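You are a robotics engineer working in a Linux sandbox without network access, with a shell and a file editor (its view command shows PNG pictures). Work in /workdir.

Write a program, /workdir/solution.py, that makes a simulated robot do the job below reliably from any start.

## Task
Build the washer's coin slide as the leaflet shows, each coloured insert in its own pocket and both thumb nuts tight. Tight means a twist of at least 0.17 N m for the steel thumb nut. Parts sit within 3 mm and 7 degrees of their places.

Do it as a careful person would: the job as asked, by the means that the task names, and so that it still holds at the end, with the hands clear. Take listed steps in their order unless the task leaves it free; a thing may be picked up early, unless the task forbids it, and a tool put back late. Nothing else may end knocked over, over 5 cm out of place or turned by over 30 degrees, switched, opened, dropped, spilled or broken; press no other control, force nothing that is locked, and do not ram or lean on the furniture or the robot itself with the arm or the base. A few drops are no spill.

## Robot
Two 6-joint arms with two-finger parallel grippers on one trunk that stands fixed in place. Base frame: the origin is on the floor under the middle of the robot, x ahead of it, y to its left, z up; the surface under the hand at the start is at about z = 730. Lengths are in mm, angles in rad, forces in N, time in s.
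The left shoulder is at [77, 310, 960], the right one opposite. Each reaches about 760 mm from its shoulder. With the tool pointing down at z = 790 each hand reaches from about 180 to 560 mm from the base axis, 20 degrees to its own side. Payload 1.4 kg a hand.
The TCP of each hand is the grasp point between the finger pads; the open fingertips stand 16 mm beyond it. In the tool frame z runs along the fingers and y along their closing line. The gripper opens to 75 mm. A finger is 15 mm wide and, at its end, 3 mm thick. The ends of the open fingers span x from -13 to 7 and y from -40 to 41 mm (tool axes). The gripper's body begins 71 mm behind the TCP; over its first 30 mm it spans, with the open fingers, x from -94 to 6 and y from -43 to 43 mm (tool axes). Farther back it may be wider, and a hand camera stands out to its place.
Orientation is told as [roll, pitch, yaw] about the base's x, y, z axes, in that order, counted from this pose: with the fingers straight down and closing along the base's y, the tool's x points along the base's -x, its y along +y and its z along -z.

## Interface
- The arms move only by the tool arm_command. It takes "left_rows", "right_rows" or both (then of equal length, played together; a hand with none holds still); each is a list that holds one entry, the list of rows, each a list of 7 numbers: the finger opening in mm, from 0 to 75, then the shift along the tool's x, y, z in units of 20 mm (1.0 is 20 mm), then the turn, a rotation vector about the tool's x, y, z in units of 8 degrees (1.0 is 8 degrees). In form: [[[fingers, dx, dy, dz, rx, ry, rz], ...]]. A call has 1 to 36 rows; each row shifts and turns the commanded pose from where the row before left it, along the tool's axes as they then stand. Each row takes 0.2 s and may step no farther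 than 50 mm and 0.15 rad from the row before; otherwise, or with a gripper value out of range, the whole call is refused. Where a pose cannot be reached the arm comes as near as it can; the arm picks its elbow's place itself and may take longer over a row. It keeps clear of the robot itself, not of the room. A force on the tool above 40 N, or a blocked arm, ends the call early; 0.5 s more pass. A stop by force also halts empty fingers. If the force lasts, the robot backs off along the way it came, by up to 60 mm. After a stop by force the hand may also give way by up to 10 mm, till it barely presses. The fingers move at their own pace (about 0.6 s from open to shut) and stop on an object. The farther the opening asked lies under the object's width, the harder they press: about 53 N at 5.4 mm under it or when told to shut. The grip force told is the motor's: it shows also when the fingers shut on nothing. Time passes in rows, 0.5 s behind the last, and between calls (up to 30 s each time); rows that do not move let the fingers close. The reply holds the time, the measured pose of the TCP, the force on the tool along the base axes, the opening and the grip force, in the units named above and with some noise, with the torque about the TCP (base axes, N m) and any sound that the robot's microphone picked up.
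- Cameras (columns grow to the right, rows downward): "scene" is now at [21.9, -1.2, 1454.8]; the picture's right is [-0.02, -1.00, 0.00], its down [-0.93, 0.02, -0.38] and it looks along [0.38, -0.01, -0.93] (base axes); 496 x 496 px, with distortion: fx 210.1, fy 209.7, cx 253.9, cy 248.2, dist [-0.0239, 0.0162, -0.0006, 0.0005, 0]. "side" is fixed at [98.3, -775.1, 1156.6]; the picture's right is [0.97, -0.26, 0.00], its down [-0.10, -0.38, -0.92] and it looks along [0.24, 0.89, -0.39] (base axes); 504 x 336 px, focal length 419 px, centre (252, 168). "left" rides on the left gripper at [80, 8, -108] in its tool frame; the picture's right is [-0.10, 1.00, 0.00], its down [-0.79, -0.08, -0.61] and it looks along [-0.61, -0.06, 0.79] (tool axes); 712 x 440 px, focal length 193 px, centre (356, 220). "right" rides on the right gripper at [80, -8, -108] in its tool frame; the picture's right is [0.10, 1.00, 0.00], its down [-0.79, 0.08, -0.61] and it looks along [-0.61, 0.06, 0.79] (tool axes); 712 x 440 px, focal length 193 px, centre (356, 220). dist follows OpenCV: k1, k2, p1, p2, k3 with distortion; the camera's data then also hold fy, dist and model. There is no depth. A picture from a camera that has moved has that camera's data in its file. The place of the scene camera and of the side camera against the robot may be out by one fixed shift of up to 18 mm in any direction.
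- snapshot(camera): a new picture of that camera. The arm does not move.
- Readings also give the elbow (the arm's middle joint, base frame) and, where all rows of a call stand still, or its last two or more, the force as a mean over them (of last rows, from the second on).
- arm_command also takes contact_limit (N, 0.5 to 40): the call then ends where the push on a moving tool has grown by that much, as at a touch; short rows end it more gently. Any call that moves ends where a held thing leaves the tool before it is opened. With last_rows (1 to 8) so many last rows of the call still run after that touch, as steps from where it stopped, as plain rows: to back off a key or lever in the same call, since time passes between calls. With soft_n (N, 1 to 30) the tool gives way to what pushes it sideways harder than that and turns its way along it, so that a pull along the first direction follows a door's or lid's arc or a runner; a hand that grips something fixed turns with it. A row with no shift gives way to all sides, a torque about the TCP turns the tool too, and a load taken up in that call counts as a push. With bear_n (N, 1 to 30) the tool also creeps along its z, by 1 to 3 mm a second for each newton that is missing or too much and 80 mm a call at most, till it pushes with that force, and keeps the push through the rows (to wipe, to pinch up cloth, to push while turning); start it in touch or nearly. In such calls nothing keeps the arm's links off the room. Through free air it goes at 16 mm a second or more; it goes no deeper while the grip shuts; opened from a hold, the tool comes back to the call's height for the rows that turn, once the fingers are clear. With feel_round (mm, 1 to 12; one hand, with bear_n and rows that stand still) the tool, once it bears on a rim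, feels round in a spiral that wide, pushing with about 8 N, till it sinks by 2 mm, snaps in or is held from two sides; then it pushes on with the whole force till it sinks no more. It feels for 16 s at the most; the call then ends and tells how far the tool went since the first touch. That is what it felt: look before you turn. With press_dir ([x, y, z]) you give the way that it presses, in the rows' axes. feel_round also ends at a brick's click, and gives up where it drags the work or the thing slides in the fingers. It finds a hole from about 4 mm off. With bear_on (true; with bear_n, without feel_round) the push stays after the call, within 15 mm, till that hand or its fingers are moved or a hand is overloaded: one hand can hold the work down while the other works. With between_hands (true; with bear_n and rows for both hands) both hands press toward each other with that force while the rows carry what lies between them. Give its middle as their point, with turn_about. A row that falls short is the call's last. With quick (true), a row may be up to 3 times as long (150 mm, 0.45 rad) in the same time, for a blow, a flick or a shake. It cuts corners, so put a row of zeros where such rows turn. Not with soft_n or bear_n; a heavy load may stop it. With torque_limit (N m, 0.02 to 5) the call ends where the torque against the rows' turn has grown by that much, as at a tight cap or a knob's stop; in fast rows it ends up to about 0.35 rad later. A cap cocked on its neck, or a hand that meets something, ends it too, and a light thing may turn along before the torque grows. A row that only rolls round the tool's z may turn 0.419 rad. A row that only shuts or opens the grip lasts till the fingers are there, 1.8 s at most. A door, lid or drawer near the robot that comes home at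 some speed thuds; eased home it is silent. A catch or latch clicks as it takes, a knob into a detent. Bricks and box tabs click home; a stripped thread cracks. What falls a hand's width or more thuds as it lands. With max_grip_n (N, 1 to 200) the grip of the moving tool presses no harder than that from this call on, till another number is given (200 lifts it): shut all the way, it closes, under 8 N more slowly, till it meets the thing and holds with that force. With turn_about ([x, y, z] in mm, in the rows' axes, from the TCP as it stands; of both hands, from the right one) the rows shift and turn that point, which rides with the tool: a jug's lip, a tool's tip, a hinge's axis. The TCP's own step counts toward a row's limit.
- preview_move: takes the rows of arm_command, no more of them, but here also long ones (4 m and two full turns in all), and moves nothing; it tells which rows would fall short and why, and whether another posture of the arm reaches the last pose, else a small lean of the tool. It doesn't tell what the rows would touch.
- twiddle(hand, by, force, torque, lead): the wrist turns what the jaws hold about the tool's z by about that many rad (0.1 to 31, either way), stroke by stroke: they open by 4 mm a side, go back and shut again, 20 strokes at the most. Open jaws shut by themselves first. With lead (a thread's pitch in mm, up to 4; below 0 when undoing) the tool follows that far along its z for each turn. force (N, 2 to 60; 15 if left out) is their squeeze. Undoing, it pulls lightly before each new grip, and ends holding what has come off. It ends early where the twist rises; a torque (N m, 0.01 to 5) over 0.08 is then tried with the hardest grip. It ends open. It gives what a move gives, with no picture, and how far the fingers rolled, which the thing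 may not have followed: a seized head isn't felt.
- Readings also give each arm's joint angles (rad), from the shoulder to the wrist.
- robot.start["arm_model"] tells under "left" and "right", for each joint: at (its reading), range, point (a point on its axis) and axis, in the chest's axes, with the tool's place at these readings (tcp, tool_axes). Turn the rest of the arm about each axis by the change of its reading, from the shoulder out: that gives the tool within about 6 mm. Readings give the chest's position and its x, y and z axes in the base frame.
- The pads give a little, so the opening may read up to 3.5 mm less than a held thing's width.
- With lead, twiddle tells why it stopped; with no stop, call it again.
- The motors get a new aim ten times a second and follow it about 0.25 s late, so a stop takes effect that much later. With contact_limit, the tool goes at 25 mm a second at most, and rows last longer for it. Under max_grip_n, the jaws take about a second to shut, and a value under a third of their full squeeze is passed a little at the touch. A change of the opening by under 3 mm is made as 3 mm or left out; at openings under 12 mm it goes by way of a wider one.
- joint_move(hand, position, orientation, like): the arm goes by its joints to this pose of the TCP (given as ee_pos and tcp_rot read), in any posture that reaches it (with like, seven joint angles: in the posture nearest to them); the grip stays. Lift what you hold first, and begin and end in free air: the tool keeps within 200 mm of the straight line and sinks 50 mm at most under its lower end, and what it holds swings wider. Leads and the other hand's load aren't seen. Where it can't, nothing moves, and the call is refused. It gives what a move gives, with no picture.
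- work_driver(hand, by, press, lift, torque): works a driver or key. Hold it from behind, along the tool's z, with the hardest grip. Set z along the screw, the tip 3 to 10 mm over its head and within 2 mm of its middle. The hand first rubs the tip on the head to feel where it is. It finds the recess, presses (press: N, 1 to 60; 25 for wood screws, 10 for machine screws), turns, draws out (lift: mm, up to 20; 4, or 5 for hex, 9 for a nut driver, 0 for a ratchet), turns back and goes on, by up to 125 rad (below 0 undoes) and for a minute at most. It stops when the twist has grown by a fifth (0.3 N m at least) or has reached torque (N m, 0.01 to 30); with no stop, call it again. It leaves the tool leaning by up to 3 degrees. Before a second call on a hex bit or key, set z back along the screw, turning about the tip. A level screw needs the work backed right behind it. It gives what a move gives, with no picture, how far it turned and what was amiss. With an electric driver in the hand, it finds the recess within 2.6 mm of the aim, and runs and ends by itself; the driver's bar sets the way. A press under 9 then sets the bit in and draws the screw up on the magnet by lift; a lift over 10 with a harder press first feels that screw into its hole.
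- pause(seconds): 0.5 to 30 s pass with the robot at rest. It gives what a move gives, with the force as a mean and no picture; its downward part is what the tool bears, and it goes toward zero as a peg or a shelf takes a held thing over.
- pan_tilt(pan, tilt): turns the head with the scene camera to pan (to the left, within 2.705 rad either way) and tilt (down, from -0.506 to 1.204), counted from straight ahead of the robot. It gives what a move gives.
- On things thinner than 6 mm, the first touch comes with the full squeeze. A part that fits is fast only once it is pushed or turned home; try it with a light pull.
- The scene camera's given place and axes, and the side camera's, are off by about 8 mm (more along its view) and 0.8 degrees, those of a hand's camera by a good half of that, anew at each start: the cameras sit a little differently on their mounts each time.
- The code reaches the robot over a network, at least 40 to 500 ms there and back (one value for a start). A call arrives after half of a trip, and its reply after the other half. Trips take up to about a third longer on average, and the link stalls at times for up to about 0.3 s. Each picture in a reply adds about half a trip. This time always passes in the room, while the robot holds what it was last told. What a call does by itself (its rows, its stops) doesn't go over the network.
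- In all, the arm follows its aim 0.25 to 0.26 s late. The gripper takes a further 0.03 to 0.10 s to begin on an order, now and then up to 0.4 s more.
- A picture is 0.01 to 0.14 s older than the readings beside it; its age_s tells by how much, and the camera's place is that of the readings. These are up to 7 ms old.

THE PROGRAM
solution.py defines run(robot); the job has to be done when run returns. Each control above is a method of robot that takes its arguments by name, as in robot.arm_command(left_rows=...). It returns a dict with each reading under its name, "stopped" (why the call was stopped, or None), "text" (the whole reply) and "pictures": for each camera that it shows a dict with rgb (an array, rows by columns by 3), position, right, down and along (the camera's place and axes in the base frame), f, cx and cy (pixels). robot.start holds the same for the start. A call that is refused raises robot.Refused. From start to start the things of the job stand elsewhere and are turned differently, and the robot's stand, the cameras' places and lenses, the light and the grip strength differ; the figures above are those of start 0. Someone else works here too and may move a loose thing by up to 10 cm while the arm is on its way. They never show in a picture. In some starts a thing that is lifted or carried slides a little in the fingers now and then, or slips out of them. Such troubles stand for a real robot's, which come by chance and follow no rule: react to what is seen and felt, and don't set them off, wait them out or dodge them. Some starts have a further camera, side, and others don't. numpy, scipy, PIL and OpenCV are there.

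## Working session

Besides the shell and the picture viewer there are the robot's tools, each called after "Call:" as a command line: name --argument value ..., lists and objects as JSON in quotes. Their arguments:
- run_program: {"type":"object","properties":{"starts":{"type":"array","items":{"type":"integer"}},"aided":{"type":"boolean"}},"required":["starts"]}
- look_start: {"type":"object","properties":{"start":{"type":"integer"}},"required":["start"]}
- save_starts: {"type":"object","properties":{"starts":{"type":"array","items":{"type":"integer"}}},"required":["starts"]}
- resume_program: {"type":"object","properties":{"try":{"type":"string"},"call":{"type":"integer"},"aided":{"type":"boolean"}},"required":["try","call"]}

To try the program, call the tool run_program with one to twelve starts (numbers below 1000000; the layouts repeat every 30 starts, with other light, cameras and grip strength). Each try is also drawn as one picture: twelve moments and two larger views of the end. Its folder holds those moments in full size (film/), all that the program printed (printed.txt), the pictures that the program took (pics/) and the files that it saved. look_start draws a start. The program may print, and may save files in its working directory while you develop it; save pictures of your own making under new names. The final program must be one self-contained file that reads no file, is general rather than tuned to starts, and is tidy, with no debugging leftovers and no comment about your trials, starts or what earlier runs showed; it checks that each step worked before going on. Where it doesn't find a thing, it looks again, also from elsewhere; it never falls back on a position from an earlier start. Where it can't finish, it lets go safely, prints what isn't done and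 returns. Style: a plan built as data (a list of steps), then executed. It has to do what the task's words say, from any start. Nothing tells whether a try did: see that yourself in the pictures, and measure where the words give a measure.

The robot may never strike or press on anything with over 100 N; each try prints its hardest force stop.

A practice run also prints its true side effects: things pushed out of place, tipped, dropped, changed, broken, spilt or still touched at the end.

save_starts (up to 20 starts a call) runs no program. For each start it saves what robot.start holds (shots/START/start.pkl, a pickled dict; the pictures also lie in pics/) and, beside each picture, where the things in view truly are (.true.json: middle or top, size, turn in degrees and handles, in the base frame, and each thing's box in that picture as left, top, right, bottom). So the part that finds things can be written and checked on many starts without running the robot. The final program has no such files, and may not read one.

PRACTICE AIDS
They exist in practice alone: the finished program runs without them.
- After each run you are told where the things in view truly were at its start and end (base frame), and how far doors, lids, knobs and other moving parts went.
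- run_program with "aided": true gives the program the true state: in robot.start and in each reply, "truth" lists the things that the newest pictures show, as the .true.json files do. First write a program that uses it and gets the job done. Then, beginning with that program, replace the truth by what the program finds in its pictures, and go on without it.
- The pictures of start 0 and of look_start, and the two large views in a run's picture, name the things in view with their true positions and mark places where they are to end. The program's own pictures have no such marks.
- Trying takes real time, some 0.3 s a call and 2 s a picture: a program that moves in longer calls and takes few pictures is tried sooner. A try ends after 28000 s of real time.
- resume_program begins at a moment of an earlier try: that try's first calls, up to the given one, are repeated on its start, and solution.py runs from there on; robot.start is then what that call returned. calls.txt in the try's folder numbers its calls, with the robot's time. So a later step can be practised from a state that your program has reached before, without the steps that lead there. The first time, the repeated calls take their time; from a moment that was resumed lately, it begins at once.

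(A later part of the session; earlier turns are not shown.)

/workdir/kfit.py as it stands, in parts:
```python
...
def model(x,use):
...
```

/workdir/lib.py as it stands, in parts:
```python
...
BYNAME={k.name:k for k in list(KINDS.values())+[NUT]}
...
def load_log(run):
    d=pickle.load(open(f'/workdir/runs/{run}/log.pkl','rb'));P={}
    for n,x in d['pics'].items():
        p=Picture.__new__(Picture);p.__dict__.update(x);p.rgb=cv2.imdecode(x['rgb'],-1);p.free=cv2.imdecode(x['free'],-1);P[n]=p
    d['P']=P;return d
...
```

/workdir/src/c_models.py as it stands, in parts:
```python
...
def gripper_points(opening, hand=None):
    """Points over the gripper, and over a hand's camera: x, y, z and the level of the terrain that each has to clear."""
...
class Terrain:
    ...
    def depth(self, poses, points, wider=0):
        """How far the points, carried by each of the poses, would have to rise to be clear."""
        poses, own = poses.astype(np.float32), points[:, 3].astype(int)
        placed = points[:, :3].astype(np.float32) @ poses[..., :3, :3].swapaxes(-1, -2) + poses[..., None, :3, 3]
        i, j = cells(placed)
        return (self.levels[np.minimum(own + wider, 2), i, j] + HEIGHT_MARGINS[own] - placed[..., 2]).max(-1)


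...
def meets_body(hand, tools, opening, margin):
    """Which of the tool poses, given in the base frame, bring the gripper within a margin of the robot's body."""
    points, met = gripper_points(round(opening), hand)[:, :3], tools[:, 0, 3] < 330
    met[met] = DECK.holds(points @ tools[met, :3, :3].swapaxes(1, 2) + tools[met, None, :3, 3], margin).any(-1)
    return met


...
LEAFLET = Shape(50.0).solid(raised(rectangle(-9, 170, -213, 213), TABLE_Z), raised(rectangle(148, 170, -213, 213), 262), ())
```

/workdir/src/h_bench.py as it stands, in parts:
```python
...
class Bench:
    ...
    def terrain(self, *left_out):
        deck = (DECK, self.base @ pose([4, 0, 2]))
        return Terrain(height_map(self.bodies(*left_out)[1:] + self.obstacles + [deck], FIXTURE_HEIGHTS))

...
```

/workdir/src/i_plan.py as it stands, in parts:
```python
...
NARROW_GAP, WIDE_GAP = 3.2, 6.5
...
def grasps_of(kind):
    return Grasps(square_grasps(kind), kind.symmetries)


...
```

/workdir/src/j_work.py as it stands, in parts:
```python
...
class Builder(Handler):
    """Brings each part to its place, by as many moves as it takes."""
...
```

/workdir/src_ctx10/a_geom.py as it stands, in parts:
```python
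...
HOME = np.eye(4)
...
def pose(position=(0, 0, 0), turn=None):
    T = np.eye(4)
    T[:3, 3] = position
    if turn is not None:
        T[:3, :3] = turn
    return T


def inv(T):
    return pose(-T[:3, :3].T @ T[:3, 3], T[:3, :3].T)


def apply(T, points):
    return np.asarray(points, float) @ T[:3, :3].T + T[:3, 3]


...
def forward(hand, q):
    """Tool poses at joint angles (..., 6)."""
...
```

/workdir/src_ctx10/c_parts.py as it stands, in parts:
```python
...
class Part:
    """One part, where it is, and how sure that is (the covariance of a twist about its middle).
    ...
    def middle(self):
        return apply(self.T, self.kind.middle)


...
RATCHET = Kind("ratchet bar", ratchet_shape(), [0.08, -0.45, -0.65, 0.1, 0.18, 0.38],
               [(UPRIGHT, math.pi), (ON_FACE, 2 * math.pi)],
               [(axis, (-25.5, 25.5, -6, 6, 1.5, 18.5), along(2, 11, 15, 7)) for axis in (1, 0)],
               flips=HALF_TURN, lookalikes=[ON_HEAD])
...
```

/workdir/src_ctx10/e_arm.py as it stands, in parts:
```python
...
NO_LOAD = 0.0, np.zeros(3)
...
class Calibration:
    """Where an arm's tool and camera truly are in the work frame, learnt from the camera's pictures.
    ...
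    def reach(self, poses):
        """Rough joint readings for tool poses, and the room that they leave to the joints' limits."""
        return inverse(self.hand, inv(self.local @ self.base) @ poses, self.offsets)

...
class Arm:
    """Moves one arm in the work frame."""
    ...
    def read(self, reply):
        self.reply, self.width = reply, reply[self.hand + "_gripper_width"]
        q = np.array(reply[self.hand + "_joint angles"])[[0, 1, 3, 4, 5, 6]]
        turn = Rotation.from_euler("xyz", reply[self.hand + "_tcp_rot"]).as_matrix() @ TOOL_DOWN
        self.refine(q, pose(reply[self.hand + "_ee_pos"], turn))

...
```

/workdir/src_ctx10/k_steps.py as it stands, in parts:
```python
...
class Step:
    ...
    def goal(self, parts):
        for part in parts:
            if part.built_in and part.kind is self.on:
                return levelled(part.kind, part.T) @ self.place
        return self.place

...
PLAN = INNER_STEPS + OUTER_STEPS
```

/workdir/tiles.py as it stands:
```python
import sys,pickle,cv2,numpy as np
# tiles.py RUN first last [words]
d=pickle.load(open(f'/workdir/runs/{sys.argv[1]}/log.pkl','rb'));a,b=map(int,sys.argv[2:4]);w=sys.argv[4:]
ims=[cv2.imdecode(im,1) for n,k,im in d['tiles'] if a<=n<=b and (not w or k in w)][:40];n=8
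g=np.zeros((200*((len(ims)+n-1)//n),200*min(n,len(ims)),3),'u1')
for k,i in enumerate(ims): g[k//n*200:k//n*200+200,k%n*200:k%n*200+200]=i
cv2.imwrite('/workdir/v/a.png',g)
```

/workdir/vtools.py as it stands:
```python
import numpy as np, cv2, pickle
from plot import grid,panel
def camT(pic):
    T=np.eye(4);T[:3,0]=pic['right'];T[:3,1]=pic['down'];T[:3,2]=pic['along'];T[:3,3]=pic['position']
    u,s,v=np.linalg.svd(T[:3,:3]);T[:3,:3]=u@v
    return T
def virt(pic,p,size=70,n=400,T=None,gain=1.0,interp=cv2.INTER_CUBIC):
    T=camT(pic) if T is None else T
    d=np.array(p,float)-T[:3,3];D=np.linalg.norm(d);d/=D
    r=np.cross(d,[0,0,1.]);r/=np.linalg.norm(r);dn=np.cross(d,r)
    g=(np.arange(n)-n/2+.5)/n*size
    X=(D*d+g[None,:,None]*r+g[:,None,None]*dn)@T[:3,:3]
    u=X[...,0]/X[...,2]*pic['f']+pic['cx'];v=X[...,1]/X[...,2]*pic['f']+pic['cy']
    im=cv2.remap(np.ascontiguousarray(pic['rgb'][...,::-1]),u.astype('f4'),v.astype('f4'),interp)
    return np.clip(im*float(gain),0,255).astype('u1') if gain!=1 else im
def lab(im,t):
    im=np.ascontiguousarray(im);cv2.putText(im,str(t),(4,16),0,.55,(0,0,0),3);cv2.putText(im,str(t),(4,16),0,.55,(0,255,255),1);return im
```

```bash
cd /workdir; for s in 39 42 37 56; do echo "== $s"; grep "MISHAP\|inspect\|searched\|missing\|UNFIN\|REST\|gone\|SLID\|MOVE.*False" runs/027_start$s/notes.txt | cut -c1-200 | head -40; done; cat > t63.py <<'E'
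import glob,re,sys
for r in sys.argv[1:]:
    L=open(f'{r}/notes.txt').read().splitlines();cur=None;out=[]
    for l in L:
        w=l.split()
        if len(w)<2: continue
        if w[1]=='MOVE':
            cur=[' '.join(w[2:5])[:22],l.split('[')[-1][:5],'True True' in l,[]];out.append(cur)
        if w[1]=='down' and cur: cur[3].append(l.split('[')[1].split('|')[0])
    print(r,[len(c[3]) for c in out if c[2]])
    for c in out:
        if c[2] and len(c[3])>2: print('  ',c[0],c[1],' | '.join(c[3][:12]))
E
python t63.py runs/027_*
```

```text
== 39
54 missing [] leaflet [163 0 0]
134 inspect guide roller 0.29 0.37 lead 36.94 [-0.15 -0.07 0.19] [-0.99 -0.10 0.03] [-1.00 -0.09 0.00] #58(0.62) #59(0.60) #60(0.61) #61(0.59) T[1 -2 -0.5] tilt90
183 inspect guide roller 0.22 0.55 lead 55.24 [0.30 0.26 0.51] [0.00 0.00 -1.00] [-0.00 0.01 -1.00] #78(0.56) #79(0.55) #80(0.53) #81(0.57) T[1 -1 -0.4] tilt180
331 SLID [-0.1 0.6 -0.6|19.3 0.2 -0.3]
331 MISHAP the return spring slid too far in the fingers
332 REST 0.32 [-135 -128 7]
353 inspect return spring 0.58 0.43 lead 42.86 [-0.65 -0.36 1.35] [-1.00 0.00 0.01] [-1.00 0.01 0.01] #140(0.62) #141(0.50) #142(0.49) #143(0.38) T[2 0 -0.4] tilt0
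376 MOVE black insert right [-213 49 13] False True 4.03 26.00 [0.26 -0.00 -0.97] [0.26 -0.00 -0.97]
481 inspect blue insert 0.47 0.54 lead 54.27 [-0.24 -0.13 0.01] [-0.00 -0.00 1.00] [0.00 -0.00 1.00] #185(0.59) #186(0.66) #187(0.61) #188(0.60) T[1 0 -0.5] tilt0
481 MOVE blue insert right [-245 -204 3] False True 7.60 26.00 [0.50 0.00 -0.87] [0.50 0.00 -0.87]
511 inspect blue insert 0.61 0.71 lead 16.60 [0.47 0.17 0.05] [-0.00 -0.00 1.00] [0.00 -0.00 1.00] #198(0.48) #199(0.46) #200(0.63) #201(0.57) T[1 -1 -0.7] tilt0
620 SLID [-2.0 -0.0 3.3|0.4 28.8 0.0]
620 MISHAP the black insert slid too far in the fingers
621 REST 0.23 [-52 -330 -0]
623 SLID [-0.2 -0.3 2.1|8.3 -3.3 0.1]
684 searched [-186 83 -466 -198] []
692 inspect black insert 0.30 0.48 lead 1.81 [0.11 -0.22 0.02] [0.00 1.00 0.00] [0.00 1.00 -0.00] #273(0.64) #274(0.63) #275(0.64) #276(0.54) T[0 -1 0.0] tilt90
710 SLID [1.3 -0.0 -0.4|-0.0 -0.5 -0.0]
724 inspect black insert 0.48 0.49 lead 2.02 [-1.56 0.09 0.99] [-0.00 0.00 1.00] [-0.00 -0.01 1.00] #287(0.61) #288(0.61) #289(0.55) #290(0.56) T[0 -1 -1.0] tilt0
772 inspect thumb nut 0.31 0.45 lead 5.44 [-0.24 -0.18 -0.05] [-0.00 -0.00 1.00] [0.00 -0.00 1.00] #307(0.50) #308(0.51) #309(0.55) #310(0.61)
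810 inspect thumb nut 0.24 0.44 lead 1.04 [0.59 -1.02 0.10] [-1.00 0.07 0.06] [-1.00 0.00 -0.00] #323(0.66) #324(0.62) #325(0.69) #326(0.69)
816 inspect thumb nut 0.24 0.42 lead 1.07 [0.56 -1.03 0.26] [-1.00 0.07 0.06] [-1.00 -0.05 0.00] #328(0.68) #329(0.69) #330(0.48)
822 inspect thumb nut 0.24 0.40 lead 1.15 [0.39 -1.04 0.27] [-1.00 0.07 0.06] [-1.00 -0.05 0.01] #332(0.50) #333(0.55) #334(0.82)
837 SLID [0.1 -0.0 0.5|0.0 -6.7 0.0]
848 inspect thumb nut 0.37 0.45 lead 2.40 [0.36 -0.44 -0.37] [0.02 -0.00 1.00] [-0.00 -0.00 1.00] #343(0.55) #344(0.57) #345(0.57) #346(0.59)
859 SLID [-0.7 -0.1 -0.4|-0.1 -10.0 0.1]
875 SLID [-1.1 -0.0 1.3|0.0 -0.2 -0.1]
980 UNFINISHED dev cap
== 42
54 missing [] leaflet [143 -97 0]
142 inspect guide roller 0.23 0.49 lead 77.66 [-0.14 0.18 0.36] [0.00 -0.00 -1.00] [-0.00 -0.01 1.00] #60(0.59) #61(0.59) #62(0.59) #63(0.50) T[-1 1 -0.2] tilt180
150 inspect guide roller 0.27 0.30 lead 29.59 [-0.44 1.59 0.13] [-1.00 -0.03 -0.00] [-1.00 0.05 0.00] #65(0.66) #66(0.61) #67(0.46) #68(0.48) T[79 24 0.1] tilt90
153 MISHAP the guide roller is not there
163 inspect guide roller 0.30 0.03 lead 2.68 [8.94 -5.57 -0.00] [-1.00 0.05 0.00] [-1.00 -0.08 0.00] #71(0.62) #72(0.55) #73(0.46) #74(0.47) T[70 30 0.1] tilt90
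173 searched [-197 59 200 456] []
181 inspect guide roller 0.27 0.50 lead 50.25 [0.08 0.56 -0.03] [-1.00 0.07 0.00] [-1.00 -0.04 0.00] #82(0.36) #83(0.36) #84(0.36) #85(0.44) T[-3 -0 0.2] tilt90
246 inspect ratchet bar 0.53 0.50 lead 2.78 [0.15 -0.28 0.01] [0.32 0.00 0.95] [0.31 0.03 0.95] #108(0.76) #109(0.79) #110(0.79) #111(0.70) T[1 1 -0.2] tilt18
258 SLID [0.1 -0.7 -0.1|2.4 0.0 0.1]
303 SLID [-0.1 -0.6 0.6|3.5 -0.0 0.1]
327 SLID [0.0 -0.9 0.3|3.8 -0.0 0.0]
423 SLID [-1.6 -0.0 -1.1|-0.0 -0.8 0.0]
483 inspect yellow insert 0.35 0.52 lead 2.02 [0.19 -0.36 0.15] [0.00 1.00 -0.00] [-0.00 1.00 -0.00] #196(0.67) #197(0.64) #198(0.78) #199(0.82) T[0 1 -0.2] tilt90
516 inspect yellow insert 0.48 0.58 lead 26.66 [0.35 0.54 0.14] [-0.01 0.00 1.00] [-0.00 -0.02 1.00] #210(0.56) #211(0.51) #212(0.58) #213(0.54) T[-1 -0 -1.2] tilt0
== 37
54 missing [] leaflet [173 -81 0]
136 inspect guide roller 0.29 0.42 lead 42.13 [-0.01 -0.37 0.20] [-1.00 0.00 0.00] [-1.00 -0.06 -0.00] #56(0.65) #57(0.62) #58(0.73) #59(0.65) T[-1 -1 0.1] tilt90
149 SLID [-1.6 -1.0 -0.4|0.3 -0.6 -0.0]
169 inspect guide roller 0.28 0.65 lead 64.51 [-0.33 0.27 0.25] [-1.00 0.00 -0.00] [-0.98 0.17 0.00] #71(0.64) #72(0.64) #73(0.79) #74(0.70) T[0 -2 0.0] tilt90
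182 SLID [1.0 -0.0 -1.1|0.0 0.9 -0.0]
231 inspect ratchet bar 0.29 0.49 lead 2.58 [-0.69 -0.37 0.00] [0.00 1.00 0.00] [0.00 1.00 0.00] #95(0.60) #96(0.63) #97(0.68) #98(0.53) T[1 -0 -0.1] tilt90
231 MISHAP there is no way to take the ratchet bar
241 inspect ratchet bar 0.49 0.48 lead 2.77 [0.13 0.02 -0.04] [0.00 1.00 0.00] [0.00 1.00 0.00] #100(0.48) #101(0.65) #102(0.60) #103(0.65) T[1 -0 -0.1] tilt90
241 MISHAP there is no way to take the ratchet bar
251 inspect ratchet bar 0.48 0.49 lead 2.83 [-0.07 -0.02 0.02] [0.00 1.00 0.00] [0.00 1.00 -0.00] #105(0.67) #106(0.66) #107(0.61) #108(0.52) T[1 -0 -0.1] tilt90
251 MISHAP there is no way to take the ratchet bar
261 inspect ratchet bar 0.49 0.48 lead 2.61 [0.10 0.09 -0.01] [0.00 1.00 -0.00] [0.00 1.00 0.00] #110(0.52) #111(0.65) #112(0.60) #113(0.68) T[1 -1 -0.1] tilt90
261 MISHAP there is no way to take the ratchet bar
271 inspect ratchet bar 0.48 0.48 lead 2.86 [-0.10 -0.04 -0.00] [0.00 1.00 0.00] [0.00 1.00 0.00] #115(0.68) #116(0.66) #117(0.61) #118(0.51) T[1 -0 -0.1] tilt90
271 MISHAP there is no way to take the ratchet bar
281 inspect ratchet bar 0.48 0.47 lead 2.41 [0.10 0.04 0.00] [0.00 1.00 0.00] [0.00 1.00 -0.00] #120(0.53) #121(0.65) #122(0.61) #123(0.67) T[1 -1 -0.1] tilt90
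281 MISHAP there is no way to take the ratchet bar
291 inspect ratchet bar 0.47 0.50 lead 2.88 [-0.14 -0.03 0.02] [0.00 1.00 -0.00] [0.00 1.00 0.00] #125(0.68) #126(0.64) #127(0.61) #128(0.50) T[1 -0 -0.1] tilt90
291 MISHAP there is no way to take the ratchet bar
301 inspect ratchet bar 0.50 0.49 lead 3.04 [0.05 -0.01 -0.02] [0.00 1.00 0.00] [0.00 1.00 0.00] #130(0.53) #131(0.64) #132(0.60) #133(0.65) T[1 -0 -0.1] tilt90
301 MISHAP there is no way to take the ratchet bar
311 inspect ratchet bar 0.49 0.49 lead 2.93 [-0.08 -0.07 0.03] [0.00 1.00 0.00] [0.00 1.00 -0.00] #135(0.67) #136(0.64) #137(0.60) #138(0.51) T[1 -0 -0.1] tilt90
311 MISHAP there is no way to take the ratchet bar
321 inspect ratchet bar 0.49 0.49 lead 2.92 [0.12 0.11 -0.04] [0.00 1.00 -0.00] [0.00 1.00 0.00] #140(0.51) #141(0.64) #142(0.60) #143(0.65) T[1 -1 -0.1] tilt90
321 UNFINISHED dev cap
== 56
54 missing [] leaflet [176 74 0]
119 MISHAP the guide roller is not there
129 inspect guide roller 0.47 0.02 lead 3.58 [1 12 -1] [0.00 0.00 1.00] [0.08 0.04 1.00] #54(0.71) #55(0.80) #56(0.59) #57(0.62) T[27 -109 0.9] tilt0
139 searched [-71 184 85 340] []
147 inspect guide roller 0.47 0.58 lead 92.93 [-0.14 0.15 -0.03] [0.00 -0.00 1.00] [0.00 0.00 1.00] #65(0.73) #66(0.60) #67(0.70) #68(0.69) T[0 -0 0.1] tilt0
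205 SLID [0.8 -0.1 -7.0|-0.3 -1.6 -0.1]
299 inspect ratchet bar 0.32 0.53 lead 6.76 [-0.12 -0.10 0.24] [-0.00 -0.00 1.00] [-0.00 0.00 1.00] #123(0.63) #124(0.71) #125(0.69) #126(0.74) T[1 0 -0.9] tilt0
311 SLID [-0.4 -0.0 -1.6|0.0 -1.2 -0.0]
365 MOVE return spring left [-240 167 -1] False True 13.38 43.00 [0.26 -0.00 -0.97] [-0.00 -0.00 -1.00]
368 MISHAP the return spring is not there
378 inspect return spring 0.40 0.42 lead 41.97 [0.13 0.21 -1.48] [-1.00 0.02 -0.00] [-1.00 0.02 0.00] #152(0.66) #153(0.80) #154(0.72) #155(0.65) T[2 -1 0.7] tilt0
378 MOVE return spring left [-240 167 -3] False True 15.85 43.00 [0.26 0.00 -0.97] [-0.00 -0.00 -1.00]
390 SLID [-0.0 -1.5 0.3|-0.0 -0.0 -0.0]
405 inspect return spring 0.19 0.37 lead 37.06 [-0.44 0.66 1.70] [-0.97 -0.24 -0.00] [-0.97 -0.25 0.02] #164(0.59) #165(0.61) #166(0.64) #167(0.68) T[1 -1 -0.4] tilt79
489 inspect yellow insert 0.52 0.71 lead 24.33 [0.06 -0.17 0.38] [-0.00 0.00 1.00] [-0.00 -0.00 1.00] #199(0.66) #200(0.69) #201(0.81) #202(0.78) T[-0 0 -0.8] tilt0
551 inspect yellow insert 0.62 0.62 lead 20.74 [-0.26 -0.04 0.03] [0.00 -0.01 1.00] [0.00 -0.00 1.00] #223(0.82) #224(0.76) #225(0.71) #226(0.60) T[0 -0 -0.8] tilt0
runs/027_start37 [1, 2, 1, 1, 1]
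runs/027_start39 [1, 1, 1, 2, 3, 2, 1, 1, 1, 1, 1, 1, 1, 2, 12, 1, 1, 2, 1, 6]
   coin carrier right 0.00  -0.8 1.4 -0.7 | 0.9 0.9 -0.6 | -1.0 -1.4 -6.4
   black insert right -0.13 -1.7 -0.7 4.9 | -1.3 -0.4 4.9 | -0.8 0.0 4.9 | -0.3 0.3 4.8 | 0.1 0.5 4.8 | 0.5 0.7 4.8 | 0.9 1.2 4.8 | 1.0 1.1 4.7 | 1.1 1.1 4.7 | 1.3 1.1 4.7 | 1.3 1.0 4.7 | 0.5 -1.6 4.7
   price plate right -0.26 1.4 1.6 1.4 | 2.0 1.0 1.0 | -4.6 -3.4 0.7 | 0.1 0.3 1.4 | 1.2 0.9 1.4 | -0.9 -0.0 -9.3
runs/027_start42 [1, 1, 1, 0, 1, 1, 2, 1, 1, 1, 3, 2, 1, 1, 2, 1, 1, 1, 1]
   yellow insert right -0.00 -2.0 -1.7 0.2 | 1.4 1.1 0.2 | -0.9 -0.4 -8.7
runs/027_start56 [1, 2, 0, 1, 1, 8, 2, 1, 1, 4, 3, 3, 1, 1, 2, 1, 3, 1, 1]
   coin carrier right -0.00 -1.2 0.9 -1.5 | -0.6 2.0 -1.9 | -0.6 -0.4 -1.4 | -0.6 1.2 -2.0 | 2.4 -0.1 -1.4 | 1.2 -0.0 -1.5 | -0.8 2.4 -2.7 | -0.1 -2.9 -7.1
   black insert right -0.13 2.1 1.3 0.6 | -2.2 -1.4 0.6 | -1.7 -1.3 0.5 | 0.4 -0.4 -5.6
   yellow insert right -0.13 0.2 0.2 -1.8 | 0.5 0.3 -1.4 | 0.1 -0.0 -8.4
   blue insert right 0.13  -2.8 -2.8 0.4 | 2.4 2.5 0.4 | -0.7 -0.9 -8.2
   thumb nut right -0.38 -0.2 -0.1 -1.0 | 2.3 1.8 0.8 | -0.5 -0.9 -5.3
```

```bash
cd /workdir && awk '$1>=600 && $1<=730' runs/027_start39/notes.txt | grep -v "track\|hover" | cut -c1-170 | head -70
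```

```text
602 refit black insert 0.64 [0.30 -0.17 -0.22] #234(0.60) T[-0 -1 -0.1] tilt0
602 at [-0.0 0.0 -0.4|0.1 -0.0 -0.3]
603 width 25.10 26.00 32.60
604 closed 0.48 [-0.03 0.02 -0.02] [-0.00 -0.00 -0.00] #235(0.61) T[-0 -1 -0.1] tilt0
605 lifted [1.7 -0.2 0.9|-0.1 -0.4 0.0]
607 hold 0.27 #236(0.60) T[-1 -2 -0.2] tilt1
607 arrive [0.4 -2.2 -0.7|-0.1 -0.1 -0.2]
609 hold 0.22 #237(0.60) T[-1 -1 0.3] tilt1
613 hold 0.20 #238(0.59) T[-0 -1 0.6] tilt1
617 hold 0.15 #239(0.58) T[0 -1 0.8] tilt1
620 hold 0.42 #240(0.60) T[1 -2 -3.0] tilt1
620 SLID [-2.0 -0.0 3.3|0.4 28.8 0.0]
620 MISHAP the black insert slid too far in the fingers
621 REST 0.23 [-52 -330 -0]
623 hold 0.40 #241(0.56) T[1 2 -3.6] tilt29
623 SLID [-0.2 -0.3 2.1|8.3 -3.3 0.1]
623 arrive [-1.6 -3.3 -4.3|-8.4 4.3 -1.2]
625 hold 0.30 #242(0.54) T[1 1 -4.3] tilt19
627 hold 0.32 #243(0.53) T[1 1 -4.3] tilt20
627 down [-1.7 -0.7 4.9|0.3 0.2 -0.5] [-0.29 0.06 0.00]
629 hold 0.31 #244(0.53) T[0 2 -4.2] tilt19
631 hold 0.31 #245(0.54) T[1 2 -4.3] tilt19
631 down [-1.3 -0.4 4.9|-0.2 0.3 -0.6] [0.75 0.49 -0.00]
633 hold 0.31 #246(0.52) T[1 1 -4.3] tilt19
635 hold 0.31 #247(0.54) T[1 1 -4.3] tilt19
635 down [-0.8 0.0 4.9|0.1 0.2 -0.7] [1.52 0.71 -0.00]
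637 hold 0.31 #248(0.53) T[0 1 -4.2] tilt19
639 hold 0.32 #249(0.53) T[0 1 -4.2] tilt20
639 down [-0.3 0.3 4.8|0.5 0.1 -1.1] [2.01 0.68 -0.00]
641 hold 0.32 #250(0.53) T[1 1 -4.1] tilt19
643 hold 0.31 #251(0.54) T[1 2 -4.2] tilt19
643 down [0.1 0.5 4.8|-0.0 0.1 -0.7] [2.22 0.50 -0.00]
645 hold 0.31 #252(0.52) T[1 1 -4.1] tilt19
647 hold 0.31 #253(0.54) T[0 1 -4.3] tilt19
647 down [0.5 0.7 4.8|-0.3 0.2 -1.0] [2.69 0.74 -0.00]
649 hold 0.32 #254(0.53) T[1 1 -4.2] tilt19
651 hold 0.32 #255(0.54) T[1 1 -4.2] tilt19
651 down [0.9 1.2 4.8|-0.0 -0.2 -0.2] [1.84 0.86 -0.00]
653 hold 0.33 #256(0.54) T[1 1 -4.1] tilt19
655 hold 0.32 #257(0.54) T[1 1 -4.1] tilt20
655 down [1.0 1.1 4.7|0.5 -0.3 -0.5] [0.72 -0.39 -0.00]
657 hold 0.31 #258(0.53) T[1 1 -4.0] tilt20
659 hold 0.33 #259(0.54) T[1 1 -4.1] tilt20
659 down [1.1 1.1 4.7|0.5 -0.3 -0.5] [0.67 -1.63 -0.00]
661 hold 0.33 #260(0.54) T[1 1 -4.1] tilt20
663 hold 0.33 #261(0.54) T[1 1 -4.1] tilt20
663 down [1.3 1.1 4.7|0.5 -0.4 -0.4] [0.98 -1.31 -0.00]
665 hold 0.32 #262(0.53) T[1 1 -4.1] tilt20
667 hold 0.32 #263(0.54) T[1 1 -4.2] tilt20
667 down [1.3 1.0 4.7|0.4 -0.4 -0.3] [-0.75 -0.99 -0.00]
669 hold 0.32 #264(0.54) T[1 1 -4.1] tilt20
671 hold 0.31 #265(0.53) T[1 1 -4.2] tilt20
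671 down [0.5 -1.6 4.7|0.4 -0.7 0.4] [-2.53 -2.56 -0.00]
684 searched [-186 83 -466 -198] []
692 inspect black insert 0.30 0.48 lead 1.81 [0.11 -0.22 0.02] [0.00 1.00 0.00] [0.00 1.00 -0.00] #273(0.64) #274(0.63) #275(0.64) #276(0.54) T[0 -1 0.0] tilt90
692 MOVE black insert right [-56 -341 4] True True 2.26 26.00 [0.50 0.00 -0.87] [-0.87 0.00 -0.50]
695 refit black insert 0.57 [0.01 -0.12 -0.02] #277(0.62) T[0 -1 0.0] tilt90
695 over [-1.3 0.8 0.1|-0.2 -0.5 0.7]
698 refit black insert 0.56 [0.07 0.19 0.01] #278(0.61) T[0 -1 0.0] tilt90
698 at [-0.3 -0.0 -0.9|-0.3 -0.1 -0.3]
699 width 25.10 26.00 32.30
700 closed 0.51 [-0.01 -0.12 0.02] [0.00 0.00 -0.00] #279(0.62) T[0 -1 0.0] tilt90
701 lifted [1.6 -0.7 -1.5|-0.1 -0.2 -0.0]
703 hold 0.33 #280(0.52) T[-0 -1 -0.3] tilt2
703 arrive [-4.8 0.2 -4.0|0.3 1.4 0.2]
705 hold 0.22 #281(0.54) T[1 -1 0.5] tilt1
708 hold 0.22 #282(0.56) T[0 -1 -0.2] tilt0
710 hold 0.38 #283(0.56) T[-1 -1 0.1] tilt0
710 SLID [1.3 -0.0 -0.4|-0.0 -0.5 -0.0]
710 down [1.4 -0.0 -7.5|0.1 -0.4 -0.4] [-0.28 -0.12 0.00]
```

```bash
cd /workdir && export OMP_NUM_THREADS=1 OPENBLAS_NUM_THREADS=1 && python tiles.py 027_start39 232 276
```

```text
(no output)
```

View /workdir/v/a.png

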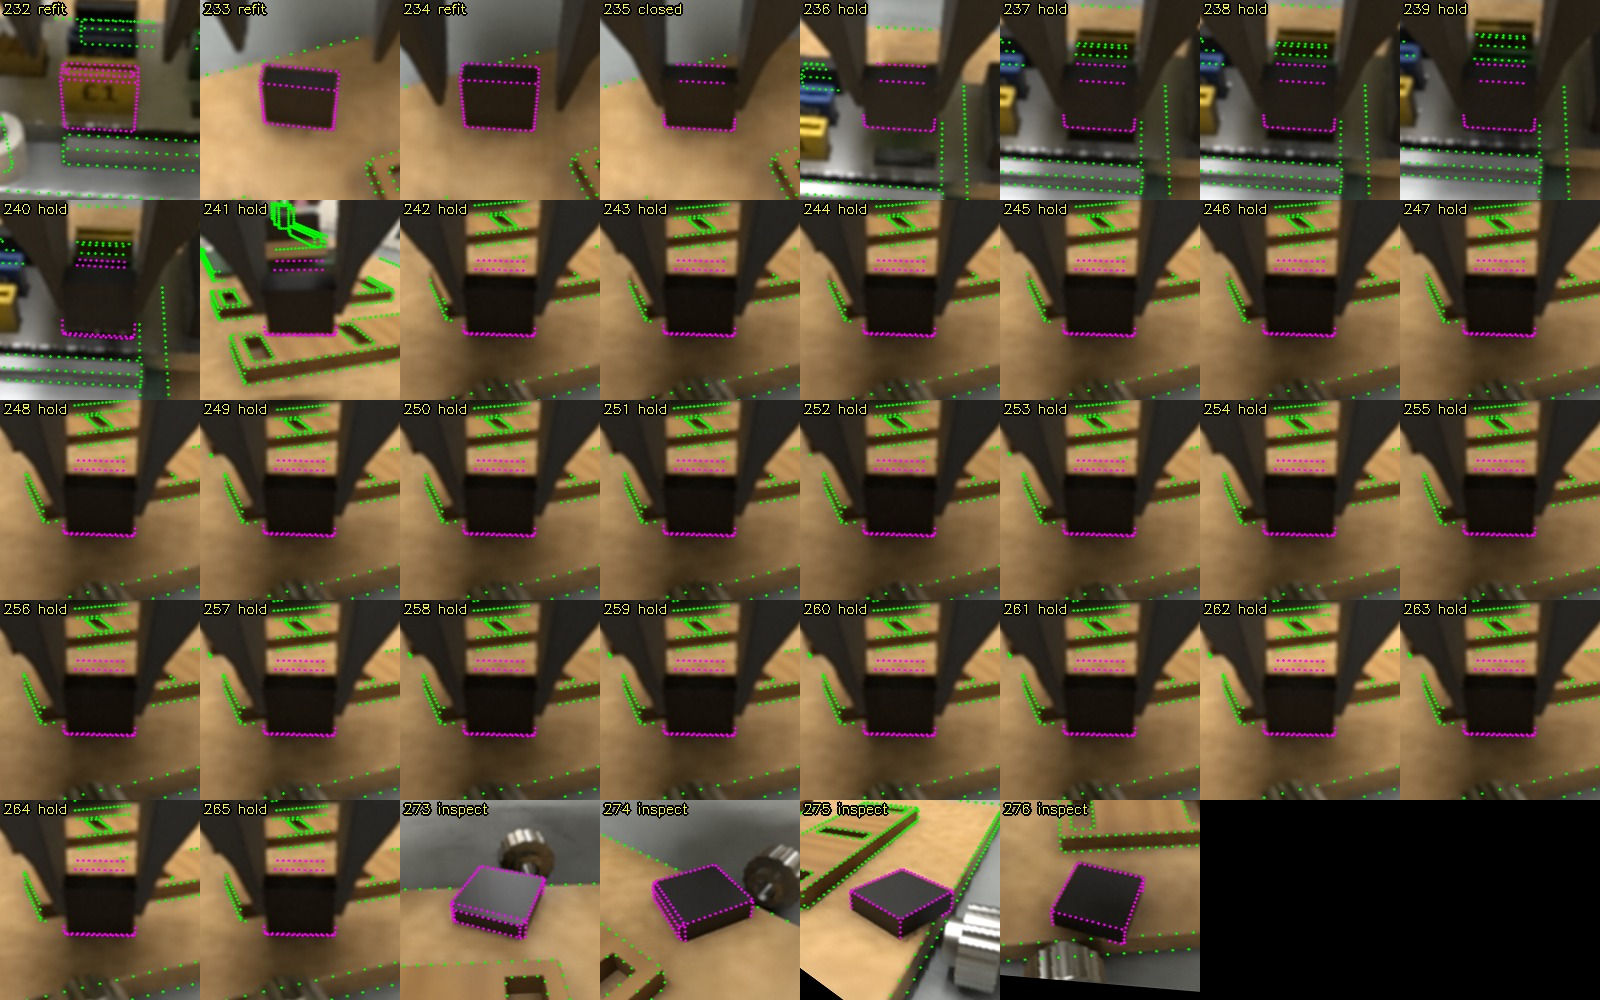

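```bash
cd /workdir && export OMP_NUM_THREADS=1 OPENBLAS_NUM_THREADS=1 && cat >> lib.py <<'E'
def from_log(run):
    d=load_log(run);b=Builder.__new__(Builder);b.active=None;b.pictures=[d['P'][n] for n in d['survey']];b.arms=[];b.plan=PLAN;b.phantoms=[];b.printed=d['printed'];b.d=d
    for x in d['models']:
        m=Calibration.__new__(Calibration);m.__dict__.update(x);a=Arm.__new__(Arm);a.model=m;a.hand=m.hand;a.load=NO_LOAD;a.held=None;a.failures=[];a.usual_fit=.6;m.local=HOME;a.q=np.array([.3,0,1.7,1.2,1.5,0]);b.arms.append(a)
    b.base=pose(sum(a.model.errors[:3] for a in b.arms)*[1/3,1/2,0])@inv(b.arms[0].model.board)
    b.obstacles=[(LEAFLET,T) for T in d['obstacles']];b.parts=[]
    for n,T,f,done in d['parts']:
        p=Part(BYNAME[n],T,None,f);b.parts.append(p)
        if done: p.built_in=min((s for s in PLAN if s.kind is p.kind),key=lambda s:np.linalg.norm(apply(s.goal(b.parts),p.kind.middle)-p.middle()))
    return b
E
cat > t75.py <<'E'
from lib import *
b=from_log('027_start37');p=[p for p in b.parts if p.kind is RATCHET][0];terr=b.terrain(p);g=grasps_of(RATCHET)
print(p.T.round(2),[apply(inv(a.model.base),p.middle()).round() for a in b.arms],b.arms[1].model.offsets.round(3))
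V=g.variants.reshape(-1,4,4);W=np.tile(g.widths,len(g.variants));C=np.tile(g.costs,len(g.variants));T=p.T@V;arm=b.arms[1]
def margin(h,T,op): return ([m for m in range(0,41) if meets_body(h,T[None],op,m)[0]]+[99])[0]
cam=gripper_points(0,arm.hand)[len(gripper_points(0)):]
for t,w,c in zip(T,W,C):
    if t[2,2]>-.2 or abs(t[2,1])>.55: continue
    q,room=arm.model.reach(t)
    d=max(terr.depth(t[None],gripper_points(w+2*gap))[0] for gap in (.5,NARROW_GAP))
    m=margin('right',forward('right',q),w+6.4)
    if d<2.5 and room>0 and m>3: print(w,'c%.1f'%c,t[:3,2].round(2),t[:3,0].round(2),'tip',apply(t,[0,0,16.]).round(1),'depth %.1f room %.2f margin %d cam %.1f'%(d,room,m,terr.depth(t[None],cam)[0]))
E
python t75.py; python tiles.py 027_start37 95 103
```

```text
[[   0.28   -0.     -0.96 -241.2 ]
 [  -0.96    0.     -0.28 -283.59]
 [   0.      1.      0.     -3.95]
 [   0.      0.      0.      1.  ]] [array([ 196., -234.,  738.]), array([ 195., -234.,  735.])] [-0.01  0.    0.    0.01  0.01  0.04]
51.0 c1.1 [-0.13 -0.04 -0.99] [-0.95 -0.27  0.13] tip [-251.8 -286.6   -3.9] depth -1.4 room 0.51 margin 16 cam 137.3
51.0 c1.2 [-0.13 -0.04 -0.99] [-0.95 -0.27  0.13] tip [-255.6 -287.7   -3.9] depth -4.4 room 0.50 margin 15 cam 137.3
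51.0 c0.9 [-0.13 -0.04 -0.99] [-0.95 -0.27  0.13] tip [-252.  -286.7   -5.9] depth 0.6 room 0.51 margin 14 cam 139.3
51.0 c1.1 [-0.13 -0.04 -0.99] [-0.95 -0.27  0.13] tip [-255.9 -287.8   -5.9] depth -2.4 room 0.49 margin 14 cam 139.3
51.0 c1.2 [-0.25 -0.07 -0.97] [-0.93 -0.27  0.26] tip [-255.6 -287.7   -3.9] depth -3.2 room 0.62 margin 24 cam 118.1
51.0 c0.9 [-0.25 -0.07 -0.97] [-0.93 -0.27  0.26] tip [-252.3 -286.8   -5.9] depth 2.5 room 0.64 margin 22 cam 109.9
51.0 c1.1 [-0.25 -0.07 -0.97] [-0.93 -0.27  0.26] tip [-256.1 -287.9   -5.9] depth -1.2 room 0.62 margin 22 cam 120.1
51.0 c1.0 [-0.25 -0.07 -0.97] [-0.93 -0.27  0.26] tip [-256.6 -288.    -7.8] depth 0.7 room 0.62 margin 20 cam 122.0
```

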